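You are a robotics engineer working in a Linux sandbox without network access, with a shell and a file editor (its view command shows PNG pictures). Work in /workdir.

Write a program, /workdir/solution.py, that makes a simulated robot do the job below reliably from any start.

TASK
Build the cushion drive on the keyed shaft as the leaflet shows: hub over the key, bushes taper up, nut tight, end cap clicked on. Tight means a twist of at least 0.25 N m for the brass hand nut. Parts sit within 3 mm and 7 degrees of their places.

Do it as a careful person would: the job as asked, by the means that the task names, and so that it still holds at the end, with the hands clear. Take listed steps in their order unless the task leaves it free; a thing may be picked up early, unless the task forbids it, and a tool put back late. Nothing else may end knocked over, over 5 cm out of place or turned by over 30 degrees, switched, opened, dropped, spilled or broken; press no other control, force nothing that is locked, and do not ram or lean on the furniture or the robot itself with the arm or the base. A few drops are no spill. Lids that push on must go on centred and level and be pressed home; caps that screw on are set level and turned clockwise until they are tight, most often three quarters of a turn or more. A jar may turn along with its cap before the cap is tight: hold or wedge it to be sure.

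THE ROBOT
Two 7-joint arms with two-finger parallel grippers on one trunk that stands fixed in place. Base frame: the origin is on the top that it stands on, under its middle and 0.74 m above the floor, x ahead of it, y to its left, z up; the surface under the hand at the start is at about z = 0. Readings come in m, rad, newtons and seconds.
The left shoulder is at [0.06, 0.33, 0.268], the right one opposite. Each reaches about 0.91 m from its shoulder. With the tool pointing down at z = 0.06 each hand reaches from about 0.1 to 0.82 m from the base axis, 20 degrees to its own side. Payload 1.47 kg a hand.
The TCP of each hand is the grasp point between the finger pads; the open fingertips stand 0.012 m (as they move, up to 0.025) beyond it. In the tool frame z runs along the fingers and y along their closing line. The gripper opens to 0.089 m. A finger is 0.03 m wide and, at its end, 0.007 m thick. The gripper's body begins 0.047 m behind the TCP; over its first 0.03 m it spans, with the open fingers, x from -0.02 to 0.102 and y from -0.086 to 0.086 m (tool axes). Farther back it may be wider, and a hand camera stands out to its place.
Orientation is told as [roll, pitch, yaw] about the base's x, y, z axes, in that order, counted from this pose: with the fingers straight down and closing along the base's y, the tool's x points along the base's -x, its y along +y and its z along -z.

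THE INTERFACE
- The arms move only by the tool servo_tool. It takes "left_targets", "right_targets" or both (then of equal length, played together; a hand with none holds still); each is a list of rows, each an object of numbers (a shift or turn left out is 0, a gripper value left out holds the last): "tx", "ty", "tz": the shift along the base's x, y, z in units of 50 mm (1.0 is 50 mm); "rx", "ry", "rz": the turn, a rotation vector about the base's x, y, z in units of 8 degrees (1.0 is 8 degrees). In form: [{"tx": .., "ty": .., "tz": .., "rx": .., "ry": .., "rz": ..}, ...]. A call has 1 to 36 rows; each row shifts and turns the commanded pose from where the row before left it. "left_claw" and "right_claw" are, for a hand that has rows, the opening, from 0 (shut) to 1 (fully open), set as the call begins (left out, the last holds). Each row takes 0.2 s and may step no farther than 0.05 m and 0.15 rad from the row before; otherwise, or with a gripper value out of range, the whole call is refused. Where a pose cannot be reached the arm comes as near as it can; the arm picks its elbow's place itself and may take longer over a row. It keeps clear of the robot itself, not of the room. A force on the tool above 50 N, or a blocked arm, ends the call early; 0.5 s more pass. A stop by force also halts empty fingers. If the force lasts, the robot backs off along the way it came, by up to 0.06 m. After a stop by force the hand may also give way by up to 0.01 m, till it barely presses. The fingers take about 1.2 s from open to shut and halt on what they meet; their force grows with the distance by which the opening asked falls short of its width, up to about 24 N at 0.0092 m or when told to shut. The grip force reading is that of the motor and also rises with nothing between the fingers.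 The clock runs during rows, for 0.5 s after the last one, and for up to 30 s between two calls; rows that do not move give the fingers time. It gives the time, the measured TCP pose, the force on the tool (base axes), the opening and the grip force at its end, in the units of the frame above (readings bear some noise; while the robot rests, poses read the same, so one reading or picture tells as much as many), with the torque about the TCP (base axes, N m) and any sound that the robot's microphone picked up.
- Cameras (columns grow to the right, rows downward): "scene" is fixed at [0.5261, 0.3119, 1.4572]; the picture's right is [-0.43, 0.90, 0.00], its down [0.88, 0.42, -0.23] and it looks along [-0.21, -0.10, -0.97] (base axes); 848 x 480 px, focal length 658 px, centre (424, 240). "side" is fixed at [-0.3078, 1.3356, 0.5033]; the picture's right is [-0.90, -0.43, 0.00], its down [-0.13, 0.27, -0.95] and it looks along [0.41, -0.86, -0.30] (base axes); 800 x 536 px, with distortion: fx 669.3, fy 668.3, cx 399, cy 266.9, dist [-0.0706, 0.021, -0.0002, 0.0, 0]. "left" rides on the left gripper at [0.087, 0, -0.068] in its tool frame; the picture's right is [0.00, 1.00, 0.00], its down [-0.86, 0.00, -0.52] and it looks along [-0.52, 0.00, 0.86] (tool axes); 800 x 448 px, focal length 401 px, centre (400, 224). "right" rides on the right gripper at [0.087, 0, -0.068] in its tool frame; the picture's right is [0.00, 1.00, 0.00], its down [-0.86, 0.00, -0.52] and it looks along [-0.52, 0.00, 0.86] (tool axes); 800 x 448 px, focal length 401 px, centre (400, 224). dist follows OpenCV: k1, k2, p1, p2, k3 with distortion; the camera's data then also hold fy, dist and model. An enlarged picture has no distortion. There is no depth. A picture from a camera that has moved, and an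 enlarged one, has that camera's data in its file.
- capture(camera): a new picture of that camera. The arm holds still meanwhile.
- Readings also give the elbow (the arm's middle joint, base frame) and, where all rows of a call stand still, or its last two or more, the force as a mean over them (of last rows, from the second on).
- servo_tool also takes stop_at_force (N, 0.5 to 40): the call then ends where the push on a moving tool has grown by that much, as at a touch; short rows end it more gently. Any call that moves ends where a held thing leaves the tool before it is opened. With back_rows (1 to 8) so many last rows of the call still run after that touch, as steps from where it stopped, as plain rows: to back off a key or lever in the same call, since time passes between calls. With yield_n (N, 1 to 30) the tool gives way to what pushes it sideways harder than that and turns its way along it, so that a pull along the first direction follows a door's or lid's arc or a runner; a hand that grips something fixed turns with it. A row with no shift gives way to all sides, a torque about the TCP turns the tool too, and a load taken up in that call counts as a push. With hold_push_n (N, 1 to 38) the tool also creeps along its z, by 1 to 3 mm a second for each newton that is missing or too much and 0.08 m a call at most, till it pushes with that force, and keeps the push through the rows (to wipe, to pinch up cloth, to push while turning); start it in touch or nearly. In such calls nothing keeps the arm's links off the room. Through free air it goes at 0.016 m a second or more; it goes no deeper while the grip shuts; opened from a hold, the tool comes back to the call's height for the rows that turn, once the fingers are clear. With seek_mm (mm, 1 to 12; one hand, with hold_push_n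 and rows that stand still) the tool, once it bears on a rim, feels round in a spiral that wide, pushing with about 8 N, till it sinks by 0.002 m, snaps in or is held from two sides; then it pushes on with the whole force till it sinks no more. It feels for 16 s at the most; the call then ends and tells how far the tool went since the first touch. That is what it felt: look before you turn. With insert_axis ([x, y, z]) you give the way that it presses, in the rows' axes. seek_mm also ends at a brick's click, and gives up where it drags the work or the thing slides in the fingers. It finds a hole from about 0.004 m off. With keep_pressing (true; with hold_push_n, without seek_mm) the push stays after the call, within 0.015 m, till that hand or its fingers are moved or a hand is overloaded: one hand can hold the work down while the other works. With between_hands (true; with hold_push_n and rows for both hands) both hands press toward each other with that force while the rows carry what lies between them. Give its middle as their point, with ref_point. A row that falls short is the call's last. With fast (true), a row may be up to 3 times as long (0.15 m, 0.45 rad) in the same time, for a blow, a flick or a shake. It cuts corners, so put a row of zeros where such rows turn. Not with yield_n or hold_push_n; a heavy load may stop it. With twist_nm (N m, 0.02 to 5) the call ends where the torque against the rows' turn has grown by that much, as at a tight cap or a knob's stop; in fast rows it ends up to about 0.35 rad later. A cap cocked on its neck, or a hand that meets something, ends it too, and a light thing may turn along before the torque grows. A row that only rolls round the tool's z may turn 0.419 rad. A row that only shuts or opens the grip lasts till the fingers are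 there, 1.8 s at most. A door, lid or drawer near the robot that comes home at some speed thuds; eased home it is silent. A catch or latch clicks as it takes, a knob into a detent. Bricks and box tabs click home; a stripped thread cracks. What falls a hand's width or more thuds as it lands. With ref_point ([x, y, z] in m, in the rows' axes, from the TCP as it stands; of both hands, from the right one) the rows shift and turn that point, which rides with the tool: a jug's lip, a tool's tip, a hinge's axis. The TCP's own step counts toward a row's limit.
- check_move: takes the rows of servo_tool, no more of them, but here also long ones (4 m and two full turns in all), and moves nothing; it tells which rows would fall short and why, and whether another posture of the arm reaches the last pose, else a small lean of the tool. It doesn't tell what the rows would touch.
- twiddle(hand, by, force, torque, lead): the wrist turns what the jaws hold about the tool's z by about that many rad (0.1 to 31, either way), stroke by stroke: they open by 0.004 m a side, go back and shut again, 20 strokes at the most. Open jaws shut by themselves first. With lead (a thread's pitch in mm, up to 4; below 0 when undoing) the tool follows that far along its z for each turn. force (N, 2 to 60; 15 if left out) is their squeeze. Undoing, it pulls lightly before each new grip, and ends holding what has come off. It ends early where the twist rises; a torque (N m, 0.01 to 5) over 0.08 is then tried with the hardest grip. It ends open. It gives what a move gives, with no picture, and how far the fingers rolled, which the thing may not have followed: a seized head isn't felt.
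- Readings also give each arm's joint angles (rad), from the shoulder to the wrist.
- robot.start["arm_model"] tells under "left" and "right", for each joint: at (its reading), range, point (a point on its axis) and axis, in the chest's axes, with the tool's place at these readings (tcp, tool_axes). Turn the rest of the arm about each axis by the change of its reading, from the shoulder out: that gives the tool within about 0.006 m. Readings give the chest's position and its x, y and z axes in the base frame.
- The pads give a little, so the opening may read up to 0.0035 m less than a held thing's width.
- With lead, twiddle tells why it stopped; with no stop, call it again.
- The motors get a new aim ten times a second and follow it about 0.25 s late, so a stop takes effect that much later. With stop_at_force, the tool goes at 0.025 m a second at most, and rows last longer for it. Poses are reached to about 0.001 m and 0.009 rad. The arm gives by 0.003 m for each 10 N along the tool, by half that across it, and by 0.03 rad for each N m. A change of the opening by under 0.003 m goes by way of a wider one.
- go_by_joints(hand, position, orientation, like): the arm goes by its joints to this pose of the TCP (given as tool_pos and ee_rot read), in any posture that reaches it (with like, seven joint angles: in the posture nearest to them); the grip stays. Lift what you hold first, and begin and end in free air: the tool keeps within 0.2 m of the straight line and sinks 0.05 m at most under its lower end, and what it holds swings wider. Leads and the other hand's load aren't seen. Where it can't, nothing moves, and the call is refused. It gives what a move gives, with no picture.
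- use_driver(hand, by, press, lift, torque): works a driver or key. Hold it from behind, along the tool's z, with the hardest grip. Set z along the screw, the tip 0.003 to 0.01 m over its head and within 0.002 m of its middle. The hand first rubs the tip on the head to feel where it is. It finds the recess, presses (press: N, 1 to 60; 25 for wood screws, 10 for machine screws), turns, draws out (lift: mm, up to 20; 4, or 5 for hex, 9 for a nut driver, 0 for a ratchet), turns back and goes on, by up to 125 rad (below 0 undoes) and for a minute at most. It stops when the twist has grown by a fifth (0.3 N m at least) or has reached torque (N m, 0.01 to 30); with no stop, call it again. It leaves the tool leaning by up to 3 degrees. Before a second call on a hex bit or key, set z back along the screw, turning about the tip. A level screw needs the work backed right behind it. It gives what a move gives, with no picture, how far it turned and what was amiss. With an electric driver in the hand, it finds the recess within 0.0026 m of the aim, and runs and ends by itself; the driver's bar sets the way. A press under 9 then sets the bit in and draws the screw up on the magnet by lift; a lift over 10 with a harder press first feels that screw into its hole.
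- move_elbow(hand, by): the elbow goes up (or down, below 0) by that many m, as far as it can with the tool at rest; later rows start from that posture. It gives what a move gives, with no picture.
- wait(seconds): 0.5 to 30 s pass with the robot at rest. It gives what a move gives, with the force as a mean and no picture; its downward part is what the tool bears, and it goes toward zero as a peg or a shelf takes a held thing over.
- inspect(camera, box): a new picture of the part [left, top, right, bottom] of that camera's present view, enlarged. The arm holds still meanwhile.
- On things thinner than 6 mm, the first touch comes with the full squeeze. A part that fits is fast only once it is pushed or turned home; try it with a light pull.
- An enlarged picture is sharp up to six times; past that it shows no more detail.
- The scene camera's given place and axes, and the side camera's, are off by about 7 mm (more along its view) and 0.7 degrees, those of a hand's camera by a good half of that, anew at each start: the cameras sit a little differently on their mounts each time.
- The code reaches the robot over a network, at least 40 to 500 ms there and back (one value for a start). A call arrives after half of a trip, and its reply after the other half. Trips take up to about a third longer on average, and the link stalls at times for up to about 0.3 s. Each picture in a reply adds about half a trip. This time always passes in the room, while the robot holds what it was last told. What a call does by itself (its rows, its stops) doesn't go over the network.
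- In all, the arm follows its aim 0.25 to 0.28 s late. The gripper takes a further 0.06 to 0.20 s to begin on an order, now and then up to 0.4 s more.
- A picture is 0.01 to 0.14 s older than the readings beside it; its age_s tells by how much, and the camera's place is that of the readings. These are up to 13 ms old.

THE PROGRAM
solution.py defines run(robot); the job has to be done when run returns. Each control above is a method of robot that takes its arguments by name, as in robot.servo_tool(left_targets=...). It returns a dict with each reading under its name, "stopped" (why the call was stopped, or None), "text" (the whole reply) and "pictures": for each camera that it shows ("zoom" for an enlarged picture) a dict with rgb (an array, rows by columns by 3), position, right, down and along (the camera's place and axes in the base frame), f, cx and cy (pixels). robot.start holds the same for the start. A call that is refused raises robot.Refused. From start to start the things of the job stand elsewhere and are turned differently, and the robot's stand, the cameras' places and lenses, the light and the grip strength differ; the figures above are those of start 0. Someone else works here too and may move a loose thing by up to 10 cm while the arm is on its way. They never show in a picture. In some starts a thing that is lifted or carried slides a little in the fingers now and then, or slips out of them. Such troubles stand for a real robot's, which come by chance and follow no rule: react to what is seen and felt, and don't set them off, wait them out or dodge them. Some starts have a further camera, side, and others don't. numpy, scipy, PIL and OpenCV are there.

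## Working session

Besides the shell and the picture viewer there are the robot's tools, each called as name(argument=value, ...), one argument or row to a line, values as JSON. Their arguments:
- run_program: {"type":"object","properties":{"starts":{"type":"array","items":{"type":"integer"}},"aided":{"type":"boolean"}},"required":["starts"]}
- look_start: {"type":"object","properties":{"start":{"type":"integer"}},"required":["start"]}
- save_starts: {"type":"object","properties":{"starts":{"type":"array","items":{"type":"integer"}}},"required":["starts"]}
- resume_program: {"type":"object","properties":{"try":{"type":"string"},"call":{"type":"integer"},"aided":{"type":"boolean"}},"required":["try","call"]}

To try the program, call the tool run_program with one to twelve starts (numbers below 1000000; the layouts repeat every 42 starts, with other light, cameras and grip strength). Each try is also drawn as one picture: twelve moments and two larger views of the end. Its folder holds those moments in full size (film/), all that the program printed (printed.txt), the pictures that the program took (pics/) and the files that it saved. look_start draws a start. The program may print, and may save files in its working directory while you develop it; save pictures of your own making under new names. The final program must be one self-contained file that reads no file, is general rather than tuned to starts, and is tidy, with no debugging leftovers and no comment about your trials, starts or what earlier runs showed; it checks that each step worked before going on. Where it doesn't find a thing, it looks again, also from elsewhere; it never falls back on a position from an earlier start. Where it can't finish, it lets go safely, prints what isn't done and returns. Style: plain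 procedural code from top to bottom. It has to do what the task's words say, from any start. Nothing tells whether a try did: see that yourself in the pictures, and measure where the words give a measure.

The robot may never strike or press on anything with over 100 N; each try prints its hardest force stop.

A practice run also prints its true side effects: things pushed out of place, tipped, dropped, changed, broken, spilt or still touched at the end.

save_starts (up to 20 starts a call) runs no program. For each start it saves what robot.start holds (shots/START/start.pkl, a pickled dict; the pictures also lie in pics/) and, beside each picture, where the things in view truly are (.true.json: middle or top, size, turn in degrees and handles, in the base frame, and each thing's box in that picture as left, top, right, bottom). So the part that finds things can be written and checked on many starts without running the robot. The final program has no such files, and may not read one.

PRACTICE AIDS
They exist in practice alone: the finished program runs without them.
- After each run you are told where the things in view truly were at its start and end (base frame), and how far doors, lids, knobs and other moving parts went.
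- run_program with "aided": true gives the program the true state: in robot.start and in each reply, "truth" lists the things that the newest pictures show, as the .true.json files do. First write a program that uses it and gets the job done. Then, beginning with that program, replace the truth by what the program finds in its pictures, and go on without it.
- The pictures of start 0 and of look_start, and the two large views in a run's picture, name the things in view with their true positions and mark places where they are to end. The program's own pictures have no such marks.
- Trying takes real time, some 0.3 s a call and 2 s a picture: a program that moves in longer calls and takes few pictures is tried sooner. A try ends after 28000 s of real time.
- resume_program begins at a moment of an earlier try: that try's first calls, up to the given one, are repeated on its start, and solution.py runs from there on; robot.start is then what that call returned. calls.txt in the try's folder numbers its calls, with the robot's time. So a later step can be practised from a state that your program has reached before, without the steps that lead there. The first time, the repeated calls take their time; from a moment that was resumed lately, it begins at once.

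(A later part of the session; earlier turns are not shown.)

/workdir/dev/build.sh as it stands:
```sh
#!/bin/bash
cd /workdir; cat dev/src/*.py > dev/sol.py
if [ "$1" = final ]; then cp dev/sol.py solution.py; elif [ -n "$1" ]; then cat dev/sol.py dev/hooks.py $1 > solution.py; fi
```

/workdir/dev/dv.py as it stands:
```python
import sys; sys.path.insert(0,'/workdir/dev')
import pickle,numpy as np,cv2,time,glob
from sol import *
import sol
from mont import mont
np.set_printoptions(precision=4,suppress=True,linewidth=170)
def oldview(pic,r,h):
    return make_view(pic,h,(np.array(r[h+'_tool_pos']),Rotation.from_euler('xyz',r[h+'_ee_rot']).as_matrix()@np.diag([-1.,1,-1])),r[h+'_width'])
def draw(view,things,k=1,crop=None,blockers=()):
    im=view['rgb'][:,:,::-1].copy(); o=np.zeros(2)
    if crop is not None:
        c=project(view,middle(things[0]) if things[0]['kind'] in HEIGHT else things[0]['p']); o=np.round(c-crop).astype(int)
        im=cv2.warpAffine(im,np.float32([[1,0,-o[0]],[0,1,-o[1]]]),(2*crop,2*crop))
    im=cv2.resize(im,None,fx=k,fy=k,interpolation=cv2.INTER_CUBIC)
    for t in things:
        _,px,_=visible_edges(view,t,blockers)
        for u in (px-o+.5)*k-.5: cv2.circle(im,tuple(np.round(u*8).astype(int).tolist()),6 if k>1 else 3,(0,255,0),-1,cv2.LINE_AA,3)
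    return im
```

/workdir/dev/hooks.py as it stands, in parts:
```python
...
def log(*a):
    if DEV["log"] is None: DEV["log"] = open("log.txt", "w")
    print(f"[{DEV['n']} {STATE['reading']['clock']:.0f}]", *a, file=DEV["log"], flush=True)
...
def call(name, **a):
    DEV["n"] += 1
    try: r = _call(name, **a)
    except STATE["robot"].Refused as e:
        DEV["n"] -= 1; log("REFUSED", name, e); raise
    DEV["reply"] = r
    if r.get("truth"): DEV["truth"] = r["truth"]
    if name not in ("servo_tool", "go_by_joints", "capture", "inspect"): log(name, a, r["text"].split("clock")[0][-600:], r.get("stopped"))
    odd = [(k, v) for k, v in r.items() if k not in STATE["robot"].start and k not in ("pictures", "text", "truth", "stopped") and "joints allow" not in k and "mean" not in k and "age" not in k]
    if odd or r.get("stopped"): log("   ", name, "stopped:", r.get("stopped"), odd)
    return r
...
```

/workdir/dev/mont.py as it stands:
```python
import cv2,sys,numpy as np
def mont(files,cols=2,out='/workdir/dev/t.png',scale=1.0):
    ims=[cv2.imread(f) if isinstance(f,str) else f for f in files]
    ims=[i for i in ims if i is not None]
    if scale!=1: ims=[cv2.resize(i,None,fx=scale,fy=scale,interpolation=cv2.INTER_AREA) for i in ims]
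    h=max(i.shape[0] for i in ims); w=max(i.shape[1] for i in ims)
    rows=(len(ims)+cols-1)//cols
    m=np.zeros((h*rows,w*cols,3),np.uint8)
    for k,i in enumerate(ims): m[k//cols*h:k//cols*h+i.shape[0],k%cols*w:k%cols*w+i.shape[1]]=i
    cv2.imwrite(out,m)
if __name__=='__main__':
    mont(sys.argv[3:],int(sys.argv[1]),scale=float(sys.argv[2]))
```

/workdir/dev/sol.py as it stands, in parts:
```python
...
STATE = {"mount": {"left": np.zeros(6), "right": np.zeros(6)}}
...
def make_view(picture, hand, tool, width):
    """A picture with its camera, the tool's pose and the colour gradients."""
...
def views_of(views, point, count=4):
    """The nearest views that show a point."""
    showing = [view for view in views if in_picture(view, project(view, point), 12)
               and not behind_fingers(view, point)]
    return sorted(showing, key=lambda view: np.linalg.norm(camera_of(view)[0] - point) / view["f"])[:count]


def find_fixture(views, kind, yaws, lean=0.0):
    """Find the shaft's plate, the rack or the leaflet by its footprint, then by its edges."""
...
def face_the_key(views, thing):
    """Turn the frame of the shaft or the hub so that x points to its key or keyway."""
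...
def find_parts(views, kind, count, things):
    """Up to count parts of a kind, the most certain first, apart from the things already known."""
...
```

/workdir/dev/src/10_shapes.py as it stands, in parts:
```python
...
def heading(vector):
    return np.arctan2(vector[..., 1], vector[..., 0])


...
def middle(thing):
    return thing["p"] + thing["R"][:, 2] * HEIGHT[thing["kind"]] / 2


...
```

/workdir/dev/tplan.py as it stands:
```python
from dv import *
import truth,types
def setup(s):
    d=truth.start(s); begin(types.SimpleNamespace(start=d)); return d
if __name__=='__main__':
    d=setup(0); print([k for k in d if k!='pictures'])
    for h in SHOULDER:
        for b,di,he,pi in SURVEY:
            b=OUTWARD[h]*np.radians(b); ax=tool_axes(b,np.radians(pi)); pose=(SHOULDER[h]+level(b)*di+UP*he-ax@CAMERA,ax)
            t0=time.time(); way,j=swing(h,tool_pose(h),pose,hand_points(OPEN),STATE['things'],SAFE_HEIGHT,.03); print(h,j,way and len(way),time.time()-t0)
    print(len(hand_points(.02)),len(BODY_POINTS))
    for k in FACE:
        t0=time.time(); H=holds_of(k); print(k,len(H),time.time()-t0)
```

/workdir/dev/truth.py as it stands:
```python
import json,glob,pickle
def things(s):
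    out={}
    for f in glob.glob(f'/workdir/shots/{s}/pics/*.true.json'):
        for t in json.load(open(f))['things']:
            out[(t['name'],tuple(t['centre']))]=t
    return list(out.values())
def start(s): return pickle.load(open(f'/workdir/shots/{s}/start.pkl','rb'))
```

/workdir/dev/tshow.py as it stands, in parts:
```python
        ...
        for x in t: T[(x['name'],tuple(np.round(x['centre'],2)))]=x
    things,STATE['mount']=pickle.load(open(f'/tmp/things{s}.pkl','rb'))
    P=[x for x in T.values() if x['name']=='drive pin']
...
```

run_program(
  starts=[0,2,11,19,20,31],
  aided=true,
)

```text
start 0: the program ran to its end; ended at 80 s after 56 calls; force stops 0; side effects: none; picture: runs/009_start0/film.png
truly, at the start (base frame, m): small steel hub middle [0.107, 0.191, 0.023], turned -137.0 degrees; drive pin middle [0.414, 0.071, 0.018], turned 148.0 degrees; red rubber bush middle [0.369, 0.349, 0.011], turned 19.0 degrees; drive pin middle [0.504, 0.329, 0.018], turned -37.0 degrees; red rubber bush middle [0.376, 0.015, 0.011], turned 22.0 degrees; drive pin middle [0.355, 0.5, 0.018], turned 110.0 degrees; red rubber bush middle [0.474, 0.075, 0.011], turned 148.0 degrees; drive pin middle [0.096, 0.41, 0.018], turned -54.0 degrees; red rubber bush middle [0.19, 0.081, 0.011], turned 65.0 degrees; drive pin middle [0.23, 0.557, 0.018], turned -100.0 degrees; red rubber bush middle [0.292, 0.304, 0.011], turned 107.0 degrees; drive pin middle [0.518, 0.184, 0.018], turned -168.0 degrees; red rubber bush middle [0.352, -0.177, 0.011], turned -124.0 degrees; bronze bearing sleeve middle [0.396, 0.6, 0.019], turned 110.0 degrees; blue pulley middle [0.219, -0.032, 0.016], turned 13.0 degrees; thick steel washer middle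 [0.136, -0.204, 0.004], turned 18.0 degrees
truly, at the end (base frame, m): small steel hub middle [0.107, 0.191, 0.023], turned -137.0 degrees; drive pin middle [0.414, 0.071, 0.018], turned 148.0 degrees; red rubber bush middle [0.369, 0.349, 0.011], turned 19.0 degrees; drive pin middle [0.504, 0.329, 0.018], turned -37.0 degrees; red rubber bush middle [0.376, 0.015, 0.011], turned 22.0 degrees; drive pin middle [0.355, 0.5, 0.018], turned 110.0 degrees; red rubber bush middle [0.474, 0.075, 0.011], turned 148.0 degrees; drive pin middle [0.096, 0.41, 0.018], turned -54.0 degrees; red rubber bush middle [0.19, 0.081, 0.011], turned 65.0 degrees; drive pin middle [0.23, 0.557, 0.018], turned -100.0 degrees; red rubber bush middle [0.292, 0.304, 0.011], turned 107.0 degrees; drive pin middle [0.518, 0.184, 0.018], turned -168.0 degrees; red rubber bush middle [0.352, -0.177, 0.011], turned -124.0 degrees; bronze bearing sleeve middle [0.396, 0.6, 0.019], turned 110.0 degrees; blue pulley middle [0.219, -0.032, 0.016], turned 13.0 degrees; thick steel washer middle [0.136, -0.204, 0.004], turned 18.0 degrees
left 4 [ 0.0007  0.0004 -0.0027  0.0018 -0.0006  0.0039] [ 0.2994  0.1504 -0.    ] -0.15912256455282758
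right 3 [ 0.0011 -0.0021 -0.0039 -0.0047 -0.0012 -0.0007] [ 0.2994  0.1499 -0.    ] 0.4060940270763971
79.2 88.43457388877869

start 2: the program ran to its end; ended at 92 s after 59 calls; force stops 0; side effects: none; picture: runs/009_start2/film.png
truly, at the start (base frame, m): small steel hub middle [0.147, 0.064, 0.023], turned -154.0 degrees; drive pin middle [0.094, 0.192, 0.018], turned 43.0 degrees; red rubber bush middle [0.442, -0.106, 0.011], turned 67.0 degrees; drive pin middle [0.16, 0.219, 0.018], turned 164.0 degrees; red rubber bush middle [0.438, -0.158, 0.011], turned -20.0 degrees; drive pin middle [0.314, 0.315, 0.018], turned -107.0 degrees; red rubber bush middle [0.469, -0.207, 0.011], turned 87.0 degrees; drive pin middle [0.346, 0.109, 0.018], turned 18.0 degrees; red rubber bush middle [0.467, -0.255, 0.011], turned -60.0 degrees; drive pin middle [0.332, -0.13, 0.019], turned -26.0 degrees; red rubber bush middle [0.481, -0.32, 0.011], turned -14.0 degrees; drive pin middle [0.401, -0.226, 0.018], turned -177.0 degrees; red rubber bush middle [0.272, -0.341, 0.011], turned -86.0 degrees; bronze bearing sleeve middle [0.378, 0.329, 0.019], turned -176.0 degrees; blue pulley middle [0.128, -0.167, 0.016], turned -69.0 degrees; thick steel washer middle [0.325, -0.169, 0.004], turned -151.0 degrees
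truly, at the end (base frame, m): small steel hub middle [0.147, 0.064, 0.023], turned -154.0 degrees; drive pin middle [0.094, 0.192, 0.018], turned 43.0 degrees; red rubber bush middle [0.442, -0.106, 0.011], turned 67.0 degrees; drive pin middle [0.16, 0.219, 0.018], turned 164.0 degrees; red rubber bush middle [0.438, -0.158, 0.011], turned -20.0 degrees; drive pin middle [0.314, 0.315, 0.018], turned -107.0 degrees; red rubber bush middle [0.469, -0.207, 0.011], turned 87.0 degrees; drive pin middle [0.346, 0.109, 0.018], turned 18.0 degrees; red rubber bush middle [0.467, -0.255, 0.011], turned -60.0 degrees; drive pin middle [0.332, -0.13, 0.019], turned -26.0 degrees; red rubber bush middle [0.481, -0.32, 0.011], turned -14.0 degrees; drive pin middle [0.401, -0.226, 0.018], turned -177.0 degrees; red rubber bush middle [0.272, -0.341, 0.011], turned -86.0 degrees; bronze bearing sleeve middle [0.378, 0.329, 0.019], turned -176.0 degrees; blue pulley middle [0.128, -0.167, 0.016], turned -69.0 degrees; thick steel washer middle [0.325, -0.169, 0.004], turned -151.0 degrees
left 4 [-0.0042  0.0003  0.0057 -0.0045  0.0025  0.0001] [ 0.3003 -0.0492  0.    ] -0.08539836796402091
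right 4 [ 0.0012  0.0024 -0.0071  0.0099  0.0035  0.0059] [ 0.3    -0.0494  0.    ] 0.23620545696674966
91.8 94.78813171386719

start 11: the program ran to its end; ended at 97 s after 59 calls; force stops 0; side effects: none; picture: runs/009_start11/film.png
truly, at the start (base frame, m): small steel hub middle [0.514, 0.297, 0.023], turned 171.0 degrees; drive pin middle [0.106, 0.11, 0.018], turned 143.0 degrees; red rubber bush middle [0.351, 0.138, 0.011], turned -130.0 degrees; drive pin middle [0.377, 0.356, 0.018], turned 20.0 degrees; red rubber bush middle [0.371, 0.078, 0.011], turned 78.0 degrees; drive pin middle [0.376, -0.017, 0.018], turned -64.0 degrees; red rubber bush middle [0.508, -0.208, 0.011], turned -104.0 degrees; drive pin middle [0.381, 0.019, 0.014], turned -83.0 degrees; red rubber bush middle [0.198, 0.046, 0.011], turned -29.0 degrees; drive pin middle [0.473, 0.039, 0.018], turned 98.0 degrees; red rubber bush middle [0.213, 0.092, 0.011], turned 92.0 degrees; drive pin middle [0.163, -0.055, 0.018], turned 125.0 degrees; red rubber bush middle [0.449, -0.395, 0.011], turned 51.0 degrees; bronze bearing sleeve middle [0.291, 0.294, 0.019], turned -121.0 degrees; blue pulley middle [0.407, -0.215, 0.016], turned 6.0 degrees; thick steel washer middle [0.312, -0.485, 0.004], turned 116.0 degrees
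truly, at the end (base frame, m): small steel hub middle [0.514, 0.297, 0.023], turned 171.0 degrees; drive pin middle [0.106, 0.11, 0.018], turned 143.0 degrees; red rubber bush middle [0.351, 0.138, 0.011], turned -130.0 degrees; drive pin middle [0.377, 0.356, 0.018], turned 20.0 degrees; red rubber bush middle [0.371, 0.078, 0.011], turned 78.0 degrees; drive pin middle [0.376, -0.017, 0.018], turned -64.0 degrees; red rubber bush middle [0.508, -0.208, 0.011], turned -104.0 degrees; drive pin middle [0.381, 0.019, 0.014], turned -83.0 degrees; red rubber bush middle [0.198, 0.046, 0.011], turned -29.0 degrees; drive pin middle [0.473, 0.039, 0.018], turned 98.0 degrees; red rubber bush middle [0.213, 0.092, 0.011], turned 92.0 degrees; drive pin middle [0.163, -0.055, 0.018], turned 125.0 degrees; red rubber bush middle [0.449, -0.395, 0.011], turned 51.0 degrees; bronze bearing sleeve middle [0.291, 0.294, 0.019], turned -121.0 degrees; blue pulley middle [0.407, -0.215, 0.016], turned 6.0 degrees; thick steel washer middle [0.312, -0.485, 0.004], turned 116.0 degrees
left 4 [-0.0018 -0.0011  0.0024 -0.0001  0.003   0.0019] [ 0.3004 -0.0509 -0.    ] -0.21118843886951516
right 4 [ 0.0062 -0.002   0.0014 -0.003   0.0008  0.0013] [ 0.3009 -0.0507 -0.    ] 0.25338857843274926
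95.8 99.13475966453552

start 19: the program ran to its end; ended at 89 s after 59 calls; force stops 0; side effects: none; picture: runs/009_start19/film.png
truly, at the start (base frame, m): small steel hub middle [0.283, 0.195, 0.023], turned 176.0 degrees; drive pin middle [0.16, 0.372, 0.008], turned -57.0 degrees; red rubber bush middle [0.448, 0.085, 0.011], turned 22.0 degrees; drive pin middle [0.546, 0.359, 0.018], turned 13.0 degrees; red rubber bush middle [0.389, 0.008, 0.011], turned -142.0 degrees; drive pin middle [0.201, 0.09, 0.008], turned 123.0 degrees; red rubber bush middle [0.12, -0.198, 0.011], turned 111.0 degrees; drive pin middle [0.326, 0.497, 0.018], turned -77.0 degrees; red rubber bush middle [0.451, 0.198, 0.011], turned -118.0 degrees; drive pin middle [0.055, 0.243, 0.018], turned -99.0 degrees; red rubber bush middle [0.459, 0.028, 0.011], turned 141.0 degrees; drive pin middle [0.487, 0.37, 0.018], turned -155.0 degrees; red rubber bush middle [0.408, -0.231, 0.011], turned -22.0 degrees; bronze bearing sleeve middle [0.281, 0.407, 0.019], turned -22.0 degrees; blue pulley middle [0.322, -0.113, 0.016], turned -83.0 degrees; thick steel washer middle [0.469, -0.1, 0.004], turned -109.0 degrees
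truly, at the end (base frame, m): small steel hub middle [0.283, 0.195, 0.023], turned 176.0 degrees; drive pin middle [0.16, 0.372, 0.008], turned -57.0 degrees; red rubber bush middle [0.448, 0.085, 0.011], turned 22.0 degrees; drive pin middle [0.546, 0.359, 0.018], turned 13.0 degrees; red rubber bush middle [0.389, 0.008, 0.011], turned -142.0 degrees; drive pin middle [0.201, 0.09, 0.008], turned 123.0 degrees; red rubber bush middle [0.12, -0.198, 0.011], turned 111.0 degrees; drive pin middle [0.326, 0.497, 0.018], turned -77.0 degrees; red rubber bush middle [0.451, 0.198, 0.011], turned -118.0 degrees; drive pin middle [0.055, 0.243, 0.018], turned -99.0 degrees; red rubber bush middle [0.459, 0.028, 0.011], turned 141.0 degrees; drive pin middle [0.487, 0.37, 0.018], turned -155.0 degrees; red rubber bush middle [0.408, -0.231, 0.011], turned -22.0 degrees; bronze bearing sleeve middle [0.281, 0.407, 0.019], turned -22.0 degrees; blue pulley middle [0.322, -0.113, 0.016], turned -83.0 degrees; thick steel washer middle [0.469, -0.1, 0.004], turned -109.0 degrees
left 4 [-0.003   0.0014  0.0029  0.0016 -0.0044 -0.006 ] [ 0.2998  0.05   -0.    ] 0.16352428430793217
right 4 [ 0.0005 -0.0013  0.0067  0.0079 -0.0014 -0.0024] [ 0.3002  0.0499 -0.    ] -0.0335895007824042
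88.2 92.45001482963562

start 20: the program ran to its end; ended at 41 s after 30 calls; force stops 0; side effects: none; picture: runs/009_start20/film.png
truly, at the start (base frame, m): small steel hub middle [0.112, 0.197, 0.023], turned 77.0 degrees; drive pin middle [0.092, 0.401, 0.018], turned 178.0 degrees; red rubber bush middle [0.334, -0.075, 0.011], turned -6.0 degrees; drive pin middle [0.203, 0.361, 0.018], turned 121.0 degrees; red rubber bush middle [0.349, 0.008, 0.011], turned 85.0 degrees; drive pin middle [0.272, 0.554, 0.018], turned -62.0 degrees; red rubber bush middle [0.158, -0.181, 0.011], turned -89.0 degrees; drive pin middle [0.451, 0.283, 0.018], turned 29.0 degrees; red rubber bush middle [0.383, 0.139, 0.011], turned 173.0 degrees; drive pin middle [0.128, 0.007, 0.018], turned 161.0 degrees; red rubber bush middle [0.364, -0.132, 0.011], turned 75.0 degrees; drive pin middle [0.36, 0.372, 0.025], turned 142.0 degrees; red rubber bush middle [0.416, 0.23, 0.011], turned -180.0 degrees; bronze bearing sleeve middle [0.114, 0.585, 0.019], turned 99.0 degrees; blue pulley middle [0.232, -0.043, 0.016], turned 177.0 degrees; thick steel washer middle [0.253, -0.268, 0.004], turned -108.0 degrees
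truly, at the end (base frame, m): small steel hub middle [0.112, 0.197, 0.023], turned 77.0 degrees; drive pin middle [0.092, 0.401, 0.018], turned 178.0 degrees; red rubber bush middle [0.334, -0.075, 0.011], turned -6.0 degrees; drive pin middle [0.203, 0.361, 0.018], turned 121.0 degrees; red rubber bush middle [0.349, 0.008, 0.011], turned 85.0 degrees; drive pin middle [0.272, 0.554, 0.018], turned -62.0 degrees; red rubber bush middle [0.158, -0.181, 0.011], turned -89.0 degrees; drive pin middle [0.451, 0.283, 0.018], turned 29.0 degrees; red rubber bush middle [0.383, 0.139, 0.011], turned 173.0 degrees; drive pin middle [0.128, 0.007, 0.018], turned 161.0 degrees; red rubber bush middle [0.364, -0.132, 0.011], turned 75.0 degrees; drive pin middle [0.36, 0.372, 0.025], turned 142.0 degrees; red rubber bush middle [0.416, 0.23, 0.011], turned -180.0 degrees; bronze bearing sleeve middle [0.114, 0.585, 0.019], turned 99.0 degrees; blue pulley middle [0.232, -0.043, 0.016], turned 177.0 degrees; thick steel washer middle [0.253, -0.268, 0.004], turned -108.0 degrees
left 4 [-0.0014  0.0009  0.0044  0.0006 -0.0005  0.0056] [0.2503 0.1002 0.    ] -0.004246994983155317
right 0 [0. 0. 0. 0. 0. 0.] None None
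40.8 47.41190719604492

start 31: the program ran to its end; ended at 85 s after 59 calls; force stops 0; side effects: none; picture: runs/009_start31/film.png
truly, at the start (base frame, m): small steel hub middle [0.326, 0.134, 0.023], turned -178.0 degrees; drive pin middle [0.527, 0.325, 0.018], turned 56.0 degrees; red rubber bush middle [0.466, 0.058, 0.011], turned 71.0 degrees; drive pin middle [0.393, -0.034, 0.008], turned -81.0 degrees; red rubber bush middle [0.385, -0.155, 0.011], turned -106.0 degrees; drive pin middle [0.26, 0.276, 0.018], turned 62.0 degrees; red rubber bush middle [0.486, -0.218, 0.011], turned -167.0 degrees; drive pin middle [0.207, -0.126, 0.018], turned 111.0 degrees; red rubber bush middle [0.447, 0.227, 0.011], turned 107.0 degrees; drive pin middle [0.45, -0.041, 0.008], turned 25.0 degrees; red rubber bush middle [0.15, -0.386, 0.011], turned 31.0 degrees; drive pin middle [0.223, 0.082, 0.018], turned 43.0 degrees; red rubber bush middle [0.362, -0.222, 0.011], turned -95.0 degrees; bronze bearing sleeve middle [0.185, 0.286, 0.019], turned -163.0 degrees; blue pulley middle [0.078, -0.173, 0.016], turned 11.0 degrees; thick steel washer middle [0.394, -0.45, 0.004], turned 157.0 degrees
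truly, at the end (base frame, m): small steel hub middle [0.326, 0.134, 0.023], turned -178.0 degrees; drive pin middle [0.527, 0.325, 0.018], turned 56.0 degrees; red rubber bush middle [0.466, 0.058, 0.011], turned 71.0 degrees; drive pin middle [0.393, -0.034, 0.008], turned -81.0 degrees; red rubber bush middle [0.385, -0.155, 0.011], turned -106.0 degrees; drive pin middle [0.26, 0.276, 0.018], turned 62.0 degrees; red rubber bush middle [0.486, -0.218, 0.011], turned -167.0 degrees; drive pin middle [0.207, -0.126, 0.018], turned 111.0 degrees; red rubber bush middle [0.447, 0.227, 0.011], turned 107.0 degrees; drive pin middle [0.45, -0.041, 0.008], turned 25.0 degrees; red rubber bush middle [0.15, -0.386, 0.011], turned 31.0 degrees; drive pin middle [0.223, 0.082, 0.018], turned 43.0 degrees; red rubber bush middle [0.362, -0.222, 0.011], turned -95.0 degrees; bronze bearing sleeve middle [0.185, 0.286, 0.019], turned -163.0 degrees; blue pulley middle [0.078, -0.173, 0.016], turned 11.0 degrees; thick steel washer middle [0.394, -0.45, 0.004], turned 157.0 degrees
left 4 [-0.0066  0.001   0.0014 -0.0001 -0.0024  0.0009] [ 0.2998 -0.0501  0.    ] 0.08348271866290048
right 4 [-0.002  -0.0024 -0.0044  0.01    0.0063  0.0007] [ 0.2999 -0.0502  0.    ] -0.051944246806192695
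84.3 87.43742680549622
```

```bash
cd /workdir
cat runs/009_start0/log.txt | cut -c1-220; head -12 runs/009_start20/log.txt | cut -c1-250; python3 - <<'E'
import sys; sys.path.insert(0,'dev')
import truth,numpy as np
for s in range(42):
    d=truth.start(s); print(s,d['left_tool_pos'],d['right_tool_pos'],d['left_ee_rot'],d['right_ee_rot']) if s%4==0 else 0
E
```

```text
[1 4] gbj left [0.06 0.58 0.33] ok err [-0.   0.5  0.1] [-2. -0.  4.] F [-0.2  0.  -0.1] w 0.0892 dq 0.01
[2 8] gbj right [ 0.003 -0.651  0.298] ok err [-0.1  0.2 -0.1] [-1.  2. -6.] F [-0.5 -0.1 -1.2] w 0.0886 dq 0.05
[3 8]     capture stopped: None [('taken', '')]
[3 8] look right
[4 10] gbj right [ 0.313 -0.692  0.306] ok err [ 0.5 -0.   0.5] [-1.  3. -1.] F [-1.2  0.2 -0.3] w 0.0886 dq 0.00
[5 10]     capture stopped: None [('taken', '')]
[5 10] look right
[6 12] gbj right [ 0.314 -0.477  0.302] ok err [0.1 0.4 0.2] [-7. -4. -1.] F [0.2 0.6 0.4] w 0.0886 dq 0.01
[7 12]     capture stopped: None [('taken', '')]
[7 12] look right
[8 14] gbj right [ 0.502 -0.491  0.322] ok err [-0.1 -0.3 -0.1] [ 0.  3. -4.] F [-0.4  0.8 -0.3] w 0.0886 dq 0.01
[9 14]     capture stopped: None [('taken', '')]
[9 14] look right
[10 17] gbj right [ 0.502 -0.169  0.322] ok err [ 0.6 -0.8 -0.6] [1. 3. 0.] F [-0.1  0.   0.5] w 0.0886 dq 0.02
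[11 17]     capture stopped: None [('taken', '')]
[11 17] look right
[12 20] gbj right [ 0.27  -0.08   0.298] ok err [ 0.9 -0.5 -0.3] [ 0.  2. -2.] F [ 0.  -0.3  0.6] w 0.0886 dq 0.02
[13 20]     capture stopped: None [('taken', '')]
[13 20] look right
[14 22] gbj right [ 0.082 -0.078  0.312] ok err [ 0.3 -0.   0. ] [ 3. -3.  0.] F [-0.4 -0.6  0.6] w 0.0886 dq 0.05
[15 22]     capture stopped: None [('taken', '')]
[15 22] look right
[16 26] gbj right [ 0.06 -0.58  0.33] ok err [ 0.7 -0.5  0.4] [-2. -0.  2.] F [-0.1  0.5  0.1] w 0.0886 dq 0.01
[17 27] gbj left [0.003 0.651 0.298] ok err [-0.1 -0.3 -0.1] [ 1. -2. -2.] F [0.3 0.5 0.5] w 0.0892 dq 0.05
[18 27]     capture stopped: None [('taken', '')]
[18 27] look left
[19 30] gbj left [0.313 0.692 0.306] ok err [-0.9  0.  -0.2] [ 3.  1. -0.] F [ 0.  -0.6 -0.2] w 0.0892 dq 0.00
[20 30]     capture stopped: None [('taken', '')]
[20 30] look left
[21 33] gbj left [0.314 0.477 0.302] ok err [0.1 0.6 0. ] [ 2. -3.  1.] F [ 0.1  0.7 -0.4] w 0.0892 dq 0.00
[22 33]     capture stopped: None [('taken', '')]
[22 33] look left
[23 35] gbj left [0.502 0.491 0.322] ok err [ 0.2  0.3 -0.3] [1. 9. 0.] F [ 0.7 -0.2  0.1] w 0.0892 dq 0.01
[24 35]     capture stopped: None [('taken', '')]
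[24 35] look left
[25 37] gbj left [0.502 0.169 0.322] ok err [-0.2 -0.5 -0. ] [1. 2. 1.] F [0.4 0.1 0.5] w 0.0892 dq 0.02
[26 37]     capture stopped: None [('taken', '')]
[26 37] look left
[27 38] gbj left [0.27  0.08  0.298] ok err [-0.6  0.2 -0.5] [ 2. -1. -2.] F [-0.6  0.   0.2] w 0.0892 dq 0.02
[28 38]     capture stopped: None [('taken', '')]
[28 38] look left
[29 40] gbj left [0.082 0.078 0.312] ok err [-0.1  0.8 -0.3] [-3. -2. -0.] F [-0.8 -0.2  1.1] w 0.0892 dq 0.05
[30 40]     capture stopped: None [('taken', '')]
[30 40] look left
[31 46] gbj left [0.289 0.143 0.21 ] ok err [0.1 0.7 0.2] [1. 1. 1.] F [0.2 0.1 0.4] w 0.0892 dq 0.01
[32 47] move left [0.289 0.143 0.2  ] ok err [0.5 0.4 0. ] [1. 1. 1.] F [ 0.2  1.  -0.9] w 0.0892 {'width': 0.089}
[33 47]     capture stopped: None [('taken', '')]
[33 47] look left
[34 48] move left [0.29  0.143 0.21 ] ok err [ 0.1 -0.4  0.3] [-1. -1. -0.] F [0.1 0.3 0.4] w 0.0892 
[35 51] gbj left [0.258 0.182 0.21 ] ok err [0.2 0.5 0. ] [-1. -2. -1.] F [0.3 0.1 0.2] w 0.0892 dq 0.01
[36 52] move left [0.258 0.182 0.193] ok err [-0.3  1.1 -0.4] [ 2. -1. -3.] F [-0.2 -0.4 -0.1] w 0.0892 {'width': 0.089}
[37 52]     capture stopped: None [('taken', '')]
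[37 52] look left
[38 53] move left [0.258 0.183 0.21 ] ok err [0.1 0.2 0.8] [-2. -1. -0.] F [0.1 0.2 0. ] w 0.0892 
[39 56] gbj left [0.305 0.163 0.21 ] ok err [ 0.2  0.4 -0.5] [3. 1. 2.] F [ 0.9 -0.3 -0.4] w 0.0892 dq 0.04
[40 57] move left [0.305 0.163 0.2  ] ok err [ 0.4  0.2 -0.7] [ 3.  1. -0.] F [-0.3 -0.9  0.8] w 0.0892 {'width': 0.089}
[41 57]     capture stopped: None [('taken', '')]
[41 57] look left
[42 58] move left [0.305 0.163 0.21 ] ok err [-0.4  1.8 -0.3] [-1. -2. -0.] F [-0.1  0.4  0.4] w 0.0892 
[43 60] gbj left [0.43  0.112 0.295] ok err [ 0.1  0.  -0.1] [ 3. -3. -3.] F [ 0.9  1.2 -0.6] w 0.0892 dq 0.02
[44 60]     capture stopped: None [('taken', '')]
[44 60] look left
[45 64] gbj left [0.06 0.58 0.33] ok err [-0.2  0.6 -0.4] [ 2. -5.  2.] F [ 0.  -0.2  0.2] w 0.0892 dq 0.01
[46 68] gbj right [0.309 0.144 0.21 ] ok err [0.6 0.6 0.2] [-3. -1.  1.] F [-0.5 -0.1 -0.4] w 0.0886 dq 0.01
[47 69] move right [0.309 0.144 0.2  ] ok err [-0.1  0.1  0.2] [-3. -0.  1.] F [-0.8 -0.2  0.1] w 0.0886 {'width': 0.089}
[48 69]     capture stopped: None [('taken', '')]
[48 69] look right
[49 70] move right [0.309 0.144 0.21 ] ok err [-0.3 -0.7  0. ] [ 2. -1.  0.] F [ 0.  -0.1  0.1] w 0.0886 
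[50 73] gbj right [0.276 0.106 0.21 ] ok err [ 0.6 -0.  -0.1] [5. 1. 0.] F [ 0.5 -0.5  0.2] w 0.0886 dq 0.09
[51 74] move right [0.276 0.106 0.193] ok err [ 1.4 -0.2  0.4] [ 5.  1. -1.] F [ 0.1 -0.6  0. ] w 0.0886 {'width': 0.089}
[52 74]     capture stopped: None [('taken', '')]
[52 74] look right
[53 75] move right [0.278 0.106 0.21 ] ok err [ 1.4  0.1 -0.2] [0. 0. 0.] F [-0.5 -0.3 -0.1] w 0.0886 
[54 78] gbj right [0.286 0.155 0.21 ] ok err [ 0.  -0.1 -0.2] [ 0. -2. -2.] F [-1.  -0.3  0.2] w 0.0886 dq 0.05
[55 79] move right [0.286 0.155 0.2  ] ok err [ 0.8 -0.7 -0.3] [ 1. -2. -4.] F [-1.4  0.  -0.1] w 0.0886 {'width': 0.089}
[56 79]     capture stopped: None [('taken', '')]
[56 79] look right
[1 4] gbj left [0.06 0.58 0.33] ok err [ 0.3 -0.6 -0.3] [-2.  0. -0.] F [-0.6  0.7  0.2] w 0.0888 dq 0.01
[2 6] gbj left [0.003 0.651 0.298] ok err [-0.4  0.3 -0.1] [-10.  -2.   0.] F [ 0.3 -0.6  0.5] w 0.0888 dq 0.05
[3 6]     capture stopped: None [('taken', '')]
[3 6] look left
[4 9] gbj left [0.313 0.692 0.306] ok err [-0.6  0.8 -0.4] [1. 2. 4.] F [ 0.5 -0.2  0.4] w 0.0888 dq 0.01
[5 9]     capture stopped: None [('taken', '')]
[5 9] look left
[6 10] gbj left [0.314 0.477 0.302] ok err [-0.8  0.5  0.7] [ 4. -6. -2.] F [-0.1 -1.2  0.1] w 0.0888 dq 0.01
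[7 10]     capture stopped: None [('taken', '')]
[7 10] look left
[8 12] gbj left [0.502 0.491 0.322] ok err [-0.3  0.6 -0.2] [-3.  2. -1.] F [ 0.  -1.   0.1] w 0.0888 dq 0.00
[9 12]     capture stopped: None [('taken', '')]
0 [0.3924, 0.2458, 0.3187] [0.383, -0.0822, 0.4171] [0.0, 0.0, 0.0] [0.0, 0.0, 0.0]
4 [0.3184, -0.0359, 0.3998] [0.3564, -0.4923, 0.385] [0.0, 0.0, 0.0] [0.0, 0.0, 0.0]
8 [0.383, 0.4942, 0.3624] [0.3164, 0.0507, 0.3726] [0.0, 0.0, 0.0] [0.0, 0.0, 0.0]
12 [0.3748, 0.2716, 0.3186] [0.3901, -0.0351, 0.319] [0.0, 0.0, 0.002] [0.0, 0.0, 0.0]
16 [0.0683, 0.7303, 0.346] [0.3904, 0.0305, 0.3237] [0.0, 0.0, 0.0] [0.0, -0.002, -0.002]
20 [0.3184, 0.228, 0.4185] [0.3269, -0.3299, 0.3573] [0.0, 0.0, 0.0] [0.002, 0.0, 0.0]
24 [0.0681, 0.7304, 0.3949] [0.3908, 0.0233, 0.3784] [0.0, 0.0, 0.0] [0.0, 0.0, 0.0]
28 [0.3906, -0.0279, 0.4139] [0.3612, -0.3884, 0.3121] [0.0, 0.0, 0.0] [0.0, 0.0, 0.0]
32 [0.3828, 0.0826, 0.4167] [0.3554, -0.1643, 0.3521] [0.0, 0.0, 0.0] [0.0, 0.0, 0.0]
36 [0.3697, 0.2784, 0.3487] [0.4627, -0.0157, 0.3667] [0.0, 0.0, 0.0] [0.0, 0.0, 0.0]
40 [0.338, 0.1974, 0.4139] [0.3794, -0.0966, 0.3675] [0.0, 0.0, 0.0] [0.0, 0.0, 0.0]
```

```bash
cd /workdir/dev; cat >> dv.py <<'E'
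def load(f,state=False):
    p,h,tool,w,st,tr=pickle.load(open(f,'rb')); p['rgb']=cv2.imdecode(p['rgb'],1)
    if state: STATE.update(st)
    v=make_view(p,h,tool,w); v['truth']=tr; v['file']=f; return v
NAME={'small steel hub':'hub','drive pin':'pin','red rubber bush':'bush','bronze bearing sleeve':'sleeve','blue pulley':'pulley','thick steel washer':'washer'}
def tilt(t): return np.degrees(np.arccos(np.clip(t['R'][2,2],-1,1)))
def show(t):
    return t and f"{t['kind']} {(t['p']*1000).round(1)} tilt {tilt(t):.1f} hd {np.degrees(heading(t['R'][:,2])):.0f} yaw {np.degrees(heading(t['R'][:,0])):.1f} m {t.get('merit',0):.2f}"
E
sed -i 's/and "age" not in k\]/and "age" not in k and k != "taken"]/' hooks.py
cat > tparts.py <<'E'
from dv import *
import truth
from tplan import setup
ims=[]
for s in map(int,sys.argv[2:]):
    setup(s); d=f'../runs/009_start{s}'
    vs=[load(f) for f in sorted(glob.glob(d+'/v*.pkl'))]; T={}
    for v in vs:
        for x in v['truth']: T[(x['name'],tuple(np.round(x['centre'],2)))]=x
    STATE['mount']=pickle.load(open(d+'/state.pkl','rb'))['mount']
    t0=time.time()
    sh=find_fixture(vs,'shaft',np.radians(np.arange(-90,90,6)))
    sh=face_the_key(views_of(vs,sh['p']),sh)
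    rk=find_fixture(vs,'rack',np.radians(np.arange(-90,90,3)))
    lf=find_fixture(vs,'leaflet',np.radians(np.arange(-30,30,3)),np.radians(30))
    print(s,[show(t) for t in (sh,rk,lf) if t],round(time.time()-t0))
    things=STATE['things']+[sh,rk,lf]
    for kind,n in [('pulley',1),('hub',1),('washer',1),('sleeve',1),('nut',1),('spacer',1),('bush',6),('cap',1),('pin',6)]:
        t0=time.time(); ps=find_parts(vs,kind,n+2,things); things+=ps[:n]
        tt=[x for x in T.values() if NAME.get(x['name'],'spacer')==kind]
        o=[]
        for i,p in enumerate(ps):
            x=min(tt,key=lambda x:np.linalg.norm(x['centre']-middle(p)),default=None)
            e=np.linalg.norm(x['centre']-middle(p))*1000 if x else 0
            o.append(('X' if i>=n else '')+f"m{p['merit']:.2f} t{tilt(p):.0f}"+(f"/{x['tilt']} e{e:.1f}" if x and e<20 else f" {p['p'][:2].round(2)}"))
            if (i<n and (e>3 or tilt(p)>5)) or (i>=n and p['merit']>.3):
                w=views_of(vs,middle(p))
                if w: im=draw(w[0],[p],3,40); cv2.putText(im,f"{s} {kind} {p['merit']:.2f}",(5,20),0,.6,(0,0,255),2); ims.append(im)
        print('  ',kind,f'{time.time()-t0:.0f}s',' | '.join(o))
    pickle.dump((things,STATE['mount']),open(f'/tmp/things{s}.pkl','wb'))
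mont(ims,6,out=sys.argv[1])
E
python3 tparts.py /tmp/a.png 0 2 11 > /tmp/a.txt 2>&1 & python3 tparts.py /tmp/b.png 19 31 > /tmp/b.txt 2>&1; wait; cat /tmp/a.txt /tmp/b.txt; python3 -c "
import cv2,numpy as np
cv2.imwrite('t.png',np.vstack([cv2.imread('/tmp/a.png'),cv2.imread('/tmp/b.png')]))"
```

```text
0 ['shaft [299.3 150.2  -0. ] tilt 0.0 hd 82 yaw -180.0 m 6.03', 'rack [410.1 350.9   0. ] tilt 0.0 hd -92 yaw -0.2 m 7.58', 'leaflet [554.5 134.8   0. ] tilt 30.0 hd 2 yaw 2.1 m 2.89'] 7
   pulley 5s m0.80 t0/0 e1.2
   hub 27s m0.64 t0/0 e1.3 | Xm0.24 t0 [0.8 0.4] | Xm0.17 t0 [0.4  0.45]
   washer 4s m0.78 t0/0 e0.5 | Xm0.39 t0 [0.8  0.41] | Xm0.22 t0 [0.42 0.48]
   sleeve 2s m0.74 t0/0 e1.9
   nut 2s m0.63 t0 [ 0.4  -0.07] | Xm0.22 t90 [0.56 0.4 ]
   spacer 13s m0.55 t180 [ 0.49 -0.1 ] | Xm0.34 t90 [-0.2  -0.39] | Xm0.29 t90 [ 0.62 -0.52]
   bush 6s m0.81 t0/0 e0.7 | m0.80 t0/0 e0.8 | m0.80 t0/0 e0.6 | m0.80 t0/0 e1.3 | m0.78 t0/0 e1.7 | m0.76 t0/0 e1.0
   cap 1s m0.77 t0 [0.56 0.41]
   pin 23s m0.69 t0/0 e1.8 | m0.69 t0/0 e2.7 | m0.67 t0/0 e2.3 | m0.61 t0/0 e2.3 | m0.61 t0/0 e1.2 | m0.53 t0/0 e0.9 | Xm0.50 t55 [ 0.68 -0.06] | Xm0.46 t55 [0.76 0.51]
2 ['shaft [300.1 -49.2  -0. ] tilt 0.0 hd -180 yaw -179.9 m 7.06', 'rack [410.4 151.4   0. ] tilt 0.0 hd -89 yaw -0.1 m 8.91', 'leaflet [545.2 -59.7   0. ] tilt 30.0 hd 3 yaw 3.1 m 2.39'] 8
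   pulley 5s m0.75 t0/0 e1.7
   hub 38s m0.68 t0/0 e0.8 | Xm0.16 t0 [0.41 0.26]
   washer 5s m0.78 t0/0 e0.9 | Xm0.21 t0 [0.42 0.27] | Xm0.19 t0 [0.41 0.02]
   sleeve 4s m0.80 t0/0 e1.2
   nut 2s m0.78 t0 [ 0.35 -0.31] | Xm0.29 t90 [0.49 0.24]
   spacer 10s m0.69 t0 [ 0.17 -0.44] | Xm0.42 t90 [ 0.7  -0.69] | Xm0.30 t90 [ 0.66 -0.7 ]
   bush 8s m0.81 t0/0 e1.4 | m0.80 t0/0 e0.7 | m0.80 t0/0 e1.9 | m0.78 t0/0 e1.2 | m0.78 t0/0 e0.7 | m0.75 t0/0 e0.9
   cap 1s m0.75 t0 [0.48 0.24]
   pin 26s m0.60 t0/0 e1.1 | m0.57 t0/0 e1.5 | m0.57 t0/0 e1.5 | m0.55 t0/0 e0.4 | m0.52 t0/0 e1.1 | m0.34 t97 [-0.16  0.78] | Xm0.30 t97 [-0.19  0.79] | Xm0.29 t0 [ 0.57 -0.28]
11 ['shaft [300.6 -50.7  -0. ] tilt 0.0 hd 124 yaw -180.0 m 5.72', 'rack [410.7 149.2  -0. ] tilt 0.0 hd -98 yaw -0.1 m 7.80', 'leaflet [540.  -84.6   0. ] tilt 30.0 hd 1 yaw 1.3 m 2.06'] 9
   pulley 6s m0.71 t0/0 e1.3
   hub 32s m0.65 t0/0 e2.1 | Xm0.17 t0 [ 0.79 -0.44] | Xm0.17 t0 [0.41 0.26]
   washer 4s m0.79 t0/0 e2.2 | Xm0.25 t180 [0.81 0.17] | Xm0.21 t0 [0.42 0.27]
   sleeve 4s m0.67 t0/0 e1.6
   nut 3s m0.74 t0 [ 0.1  -0.11] | Xm0.34 t90 [0.2  0.15]
   spacer 10s m0.65 t0 [ 0.23 -0.26] | Xm0.43 t90 [ 0.7 -0.7] | Xm0.42 t90 [-0.19 -0.4 ]
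   bush 8s m0.81 t0/0 e1.1 | m0.81 t0/0 e1.5 | m0.80 t0/0 e3.0 | m0.80 t0/0 e1.1 | m0.79 t0/0 e1.4 | m0.75 t0/0 e3.7 | Xm0.46 t0 [ 0.77 -0.39] | Xm0.17 t0 [ 0.74 -0.36]
   cap 2s m0.77 t0 [0.2  0.15]
   pin 20s m0.70 t0/0 e0.6 | m0.66 t0/0 e1.0 | m0.64 t0/0 e1.1 | m0.53 t0/0 e1.5 | m0.53 t0/0 e0.5 | m0.37 t97 [-0.2  -0.42] | Xm0.33 t55 [-0.19  0.83] | Xm0.31 t52 [ 0.56 -0.33]
19 ['shaft [300.  50.  -0.] tilt 0.0 hd 132 yaw -179.9 m 6.92', 'rack [409.8 250.4   0. ] tilt 0.0 hd 95 yaw 0.1 m 8.80', 'leaflet [546.4  82.6   0. ] tilt 30.0 hd 0 yaw 0.4 m 2.25'] 8
   pulley 7s m0.74 t0/0 e1.0
   hub 35s m0.59 t0/0 e0.5 | Xm0.28 t0 [ 0.74 -0.12] | Xm0.28 t0 [ 0.76 -0.12]
   washer 6s m0.68 t0/0 e0.8 | Xm0.25 t0 [0.42 0.38] | Xm0.20 t0 [0.41 0.12]
   sleeve 4s m0.75 t0/0 e0.9
   nut 2s m0.70 t0 [ 0.47 -0.19] | Xm0.21 t90 [0.35 0.33]
   spacer 11s m0.68 t0 [ 0.41 -0.33] | Xm0.22 t90 [0.61 0.71] | Xm0.21 t90 [-0.2  -0.36]
   bush 7s m0.81 t0/0 e0.9 | m0.80 t0/0 e0.5 | m0.79 t0/0 e0.5 | m0.79 t0/0 e0.8 | m0.79 t0/0 e0.9 | m0.76 t0/0 e0.5
   cap 1s m0.75 t0 [0.35 0.33]
   pin 23s m0.75 t0/0 e0.7 | m0.63 t0/0 e0.5 | m0.57 t0/0 e0.6 | m0.52 t0/0 e1.3 | m0.38 t97/97 e0.5 | m0.36 t97/97 e0.6 | Xm0.34 t55 [ 0.65 -0.74] | Xm0.32 t97 [0.67 0.71]
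31 ['shaft [299.9 -50.2  -0. ] tilt 0.0 hd 127 yaw -180.0 m 6.48', 'rack [409.7 149.9   0. ] tilt 0.0 hd 91 yaw 0.1 m 8.69', 'leaflet [ 548.6 -122.6    0. ] tilt 30.0 hd 3 yaw 3.4 m 3.60'] 7
   pulley 5s m0.73 t0/0 e0.7
   hub 27s m0.63 t0/0 e0.8 | Xm0.20 t0 [0.41 0.25]
   washer 5s m0.81 t0/0 e1.0 | Xm0.21 t180 [0.42 0.03] | Xm0.20 t0 [0.79 0.15]
   sleeve 2s m0.73 t0/0 e1.2
   nut 2s m0.61 t0 [ 0.48 -0.02] | Xm0.25 t180 [0.47 0.38]
   spacer 11s m0.69 t0 [ 0.27 -0.29] | Xm0.41 t90 [ 0.7 -0.7] | Xm0.27 t0 [ 0.69 -0.78]
   bush 8s m0.82 t0/0 e1.1 | m0.81 t0/0 e0.5 | m0.81 t0/0 e0.6 | m0.79 t0/0 e1.2 | m0.78 t0/0 e1.1 | m0.75 t0/0 e1.1 | Xm0.42 t0 [ 0.8 -0.4]
   cap 1s m0.79 t0 [0.47 0.37]
   pin 22s m0.74 t0/0 e1.0 | m0.66 t0/0 e0.7 | m0.64 t0/0 e0.5 | m0.59 t0/0 e1.3 | m0.45 t97 [0.78 0.17] | m0.44 t55 [ 0.8 -0.5] | Xm0.41 t97 [ 0.77 -0.53] | Xm0.40 t97/97 e0.9
```

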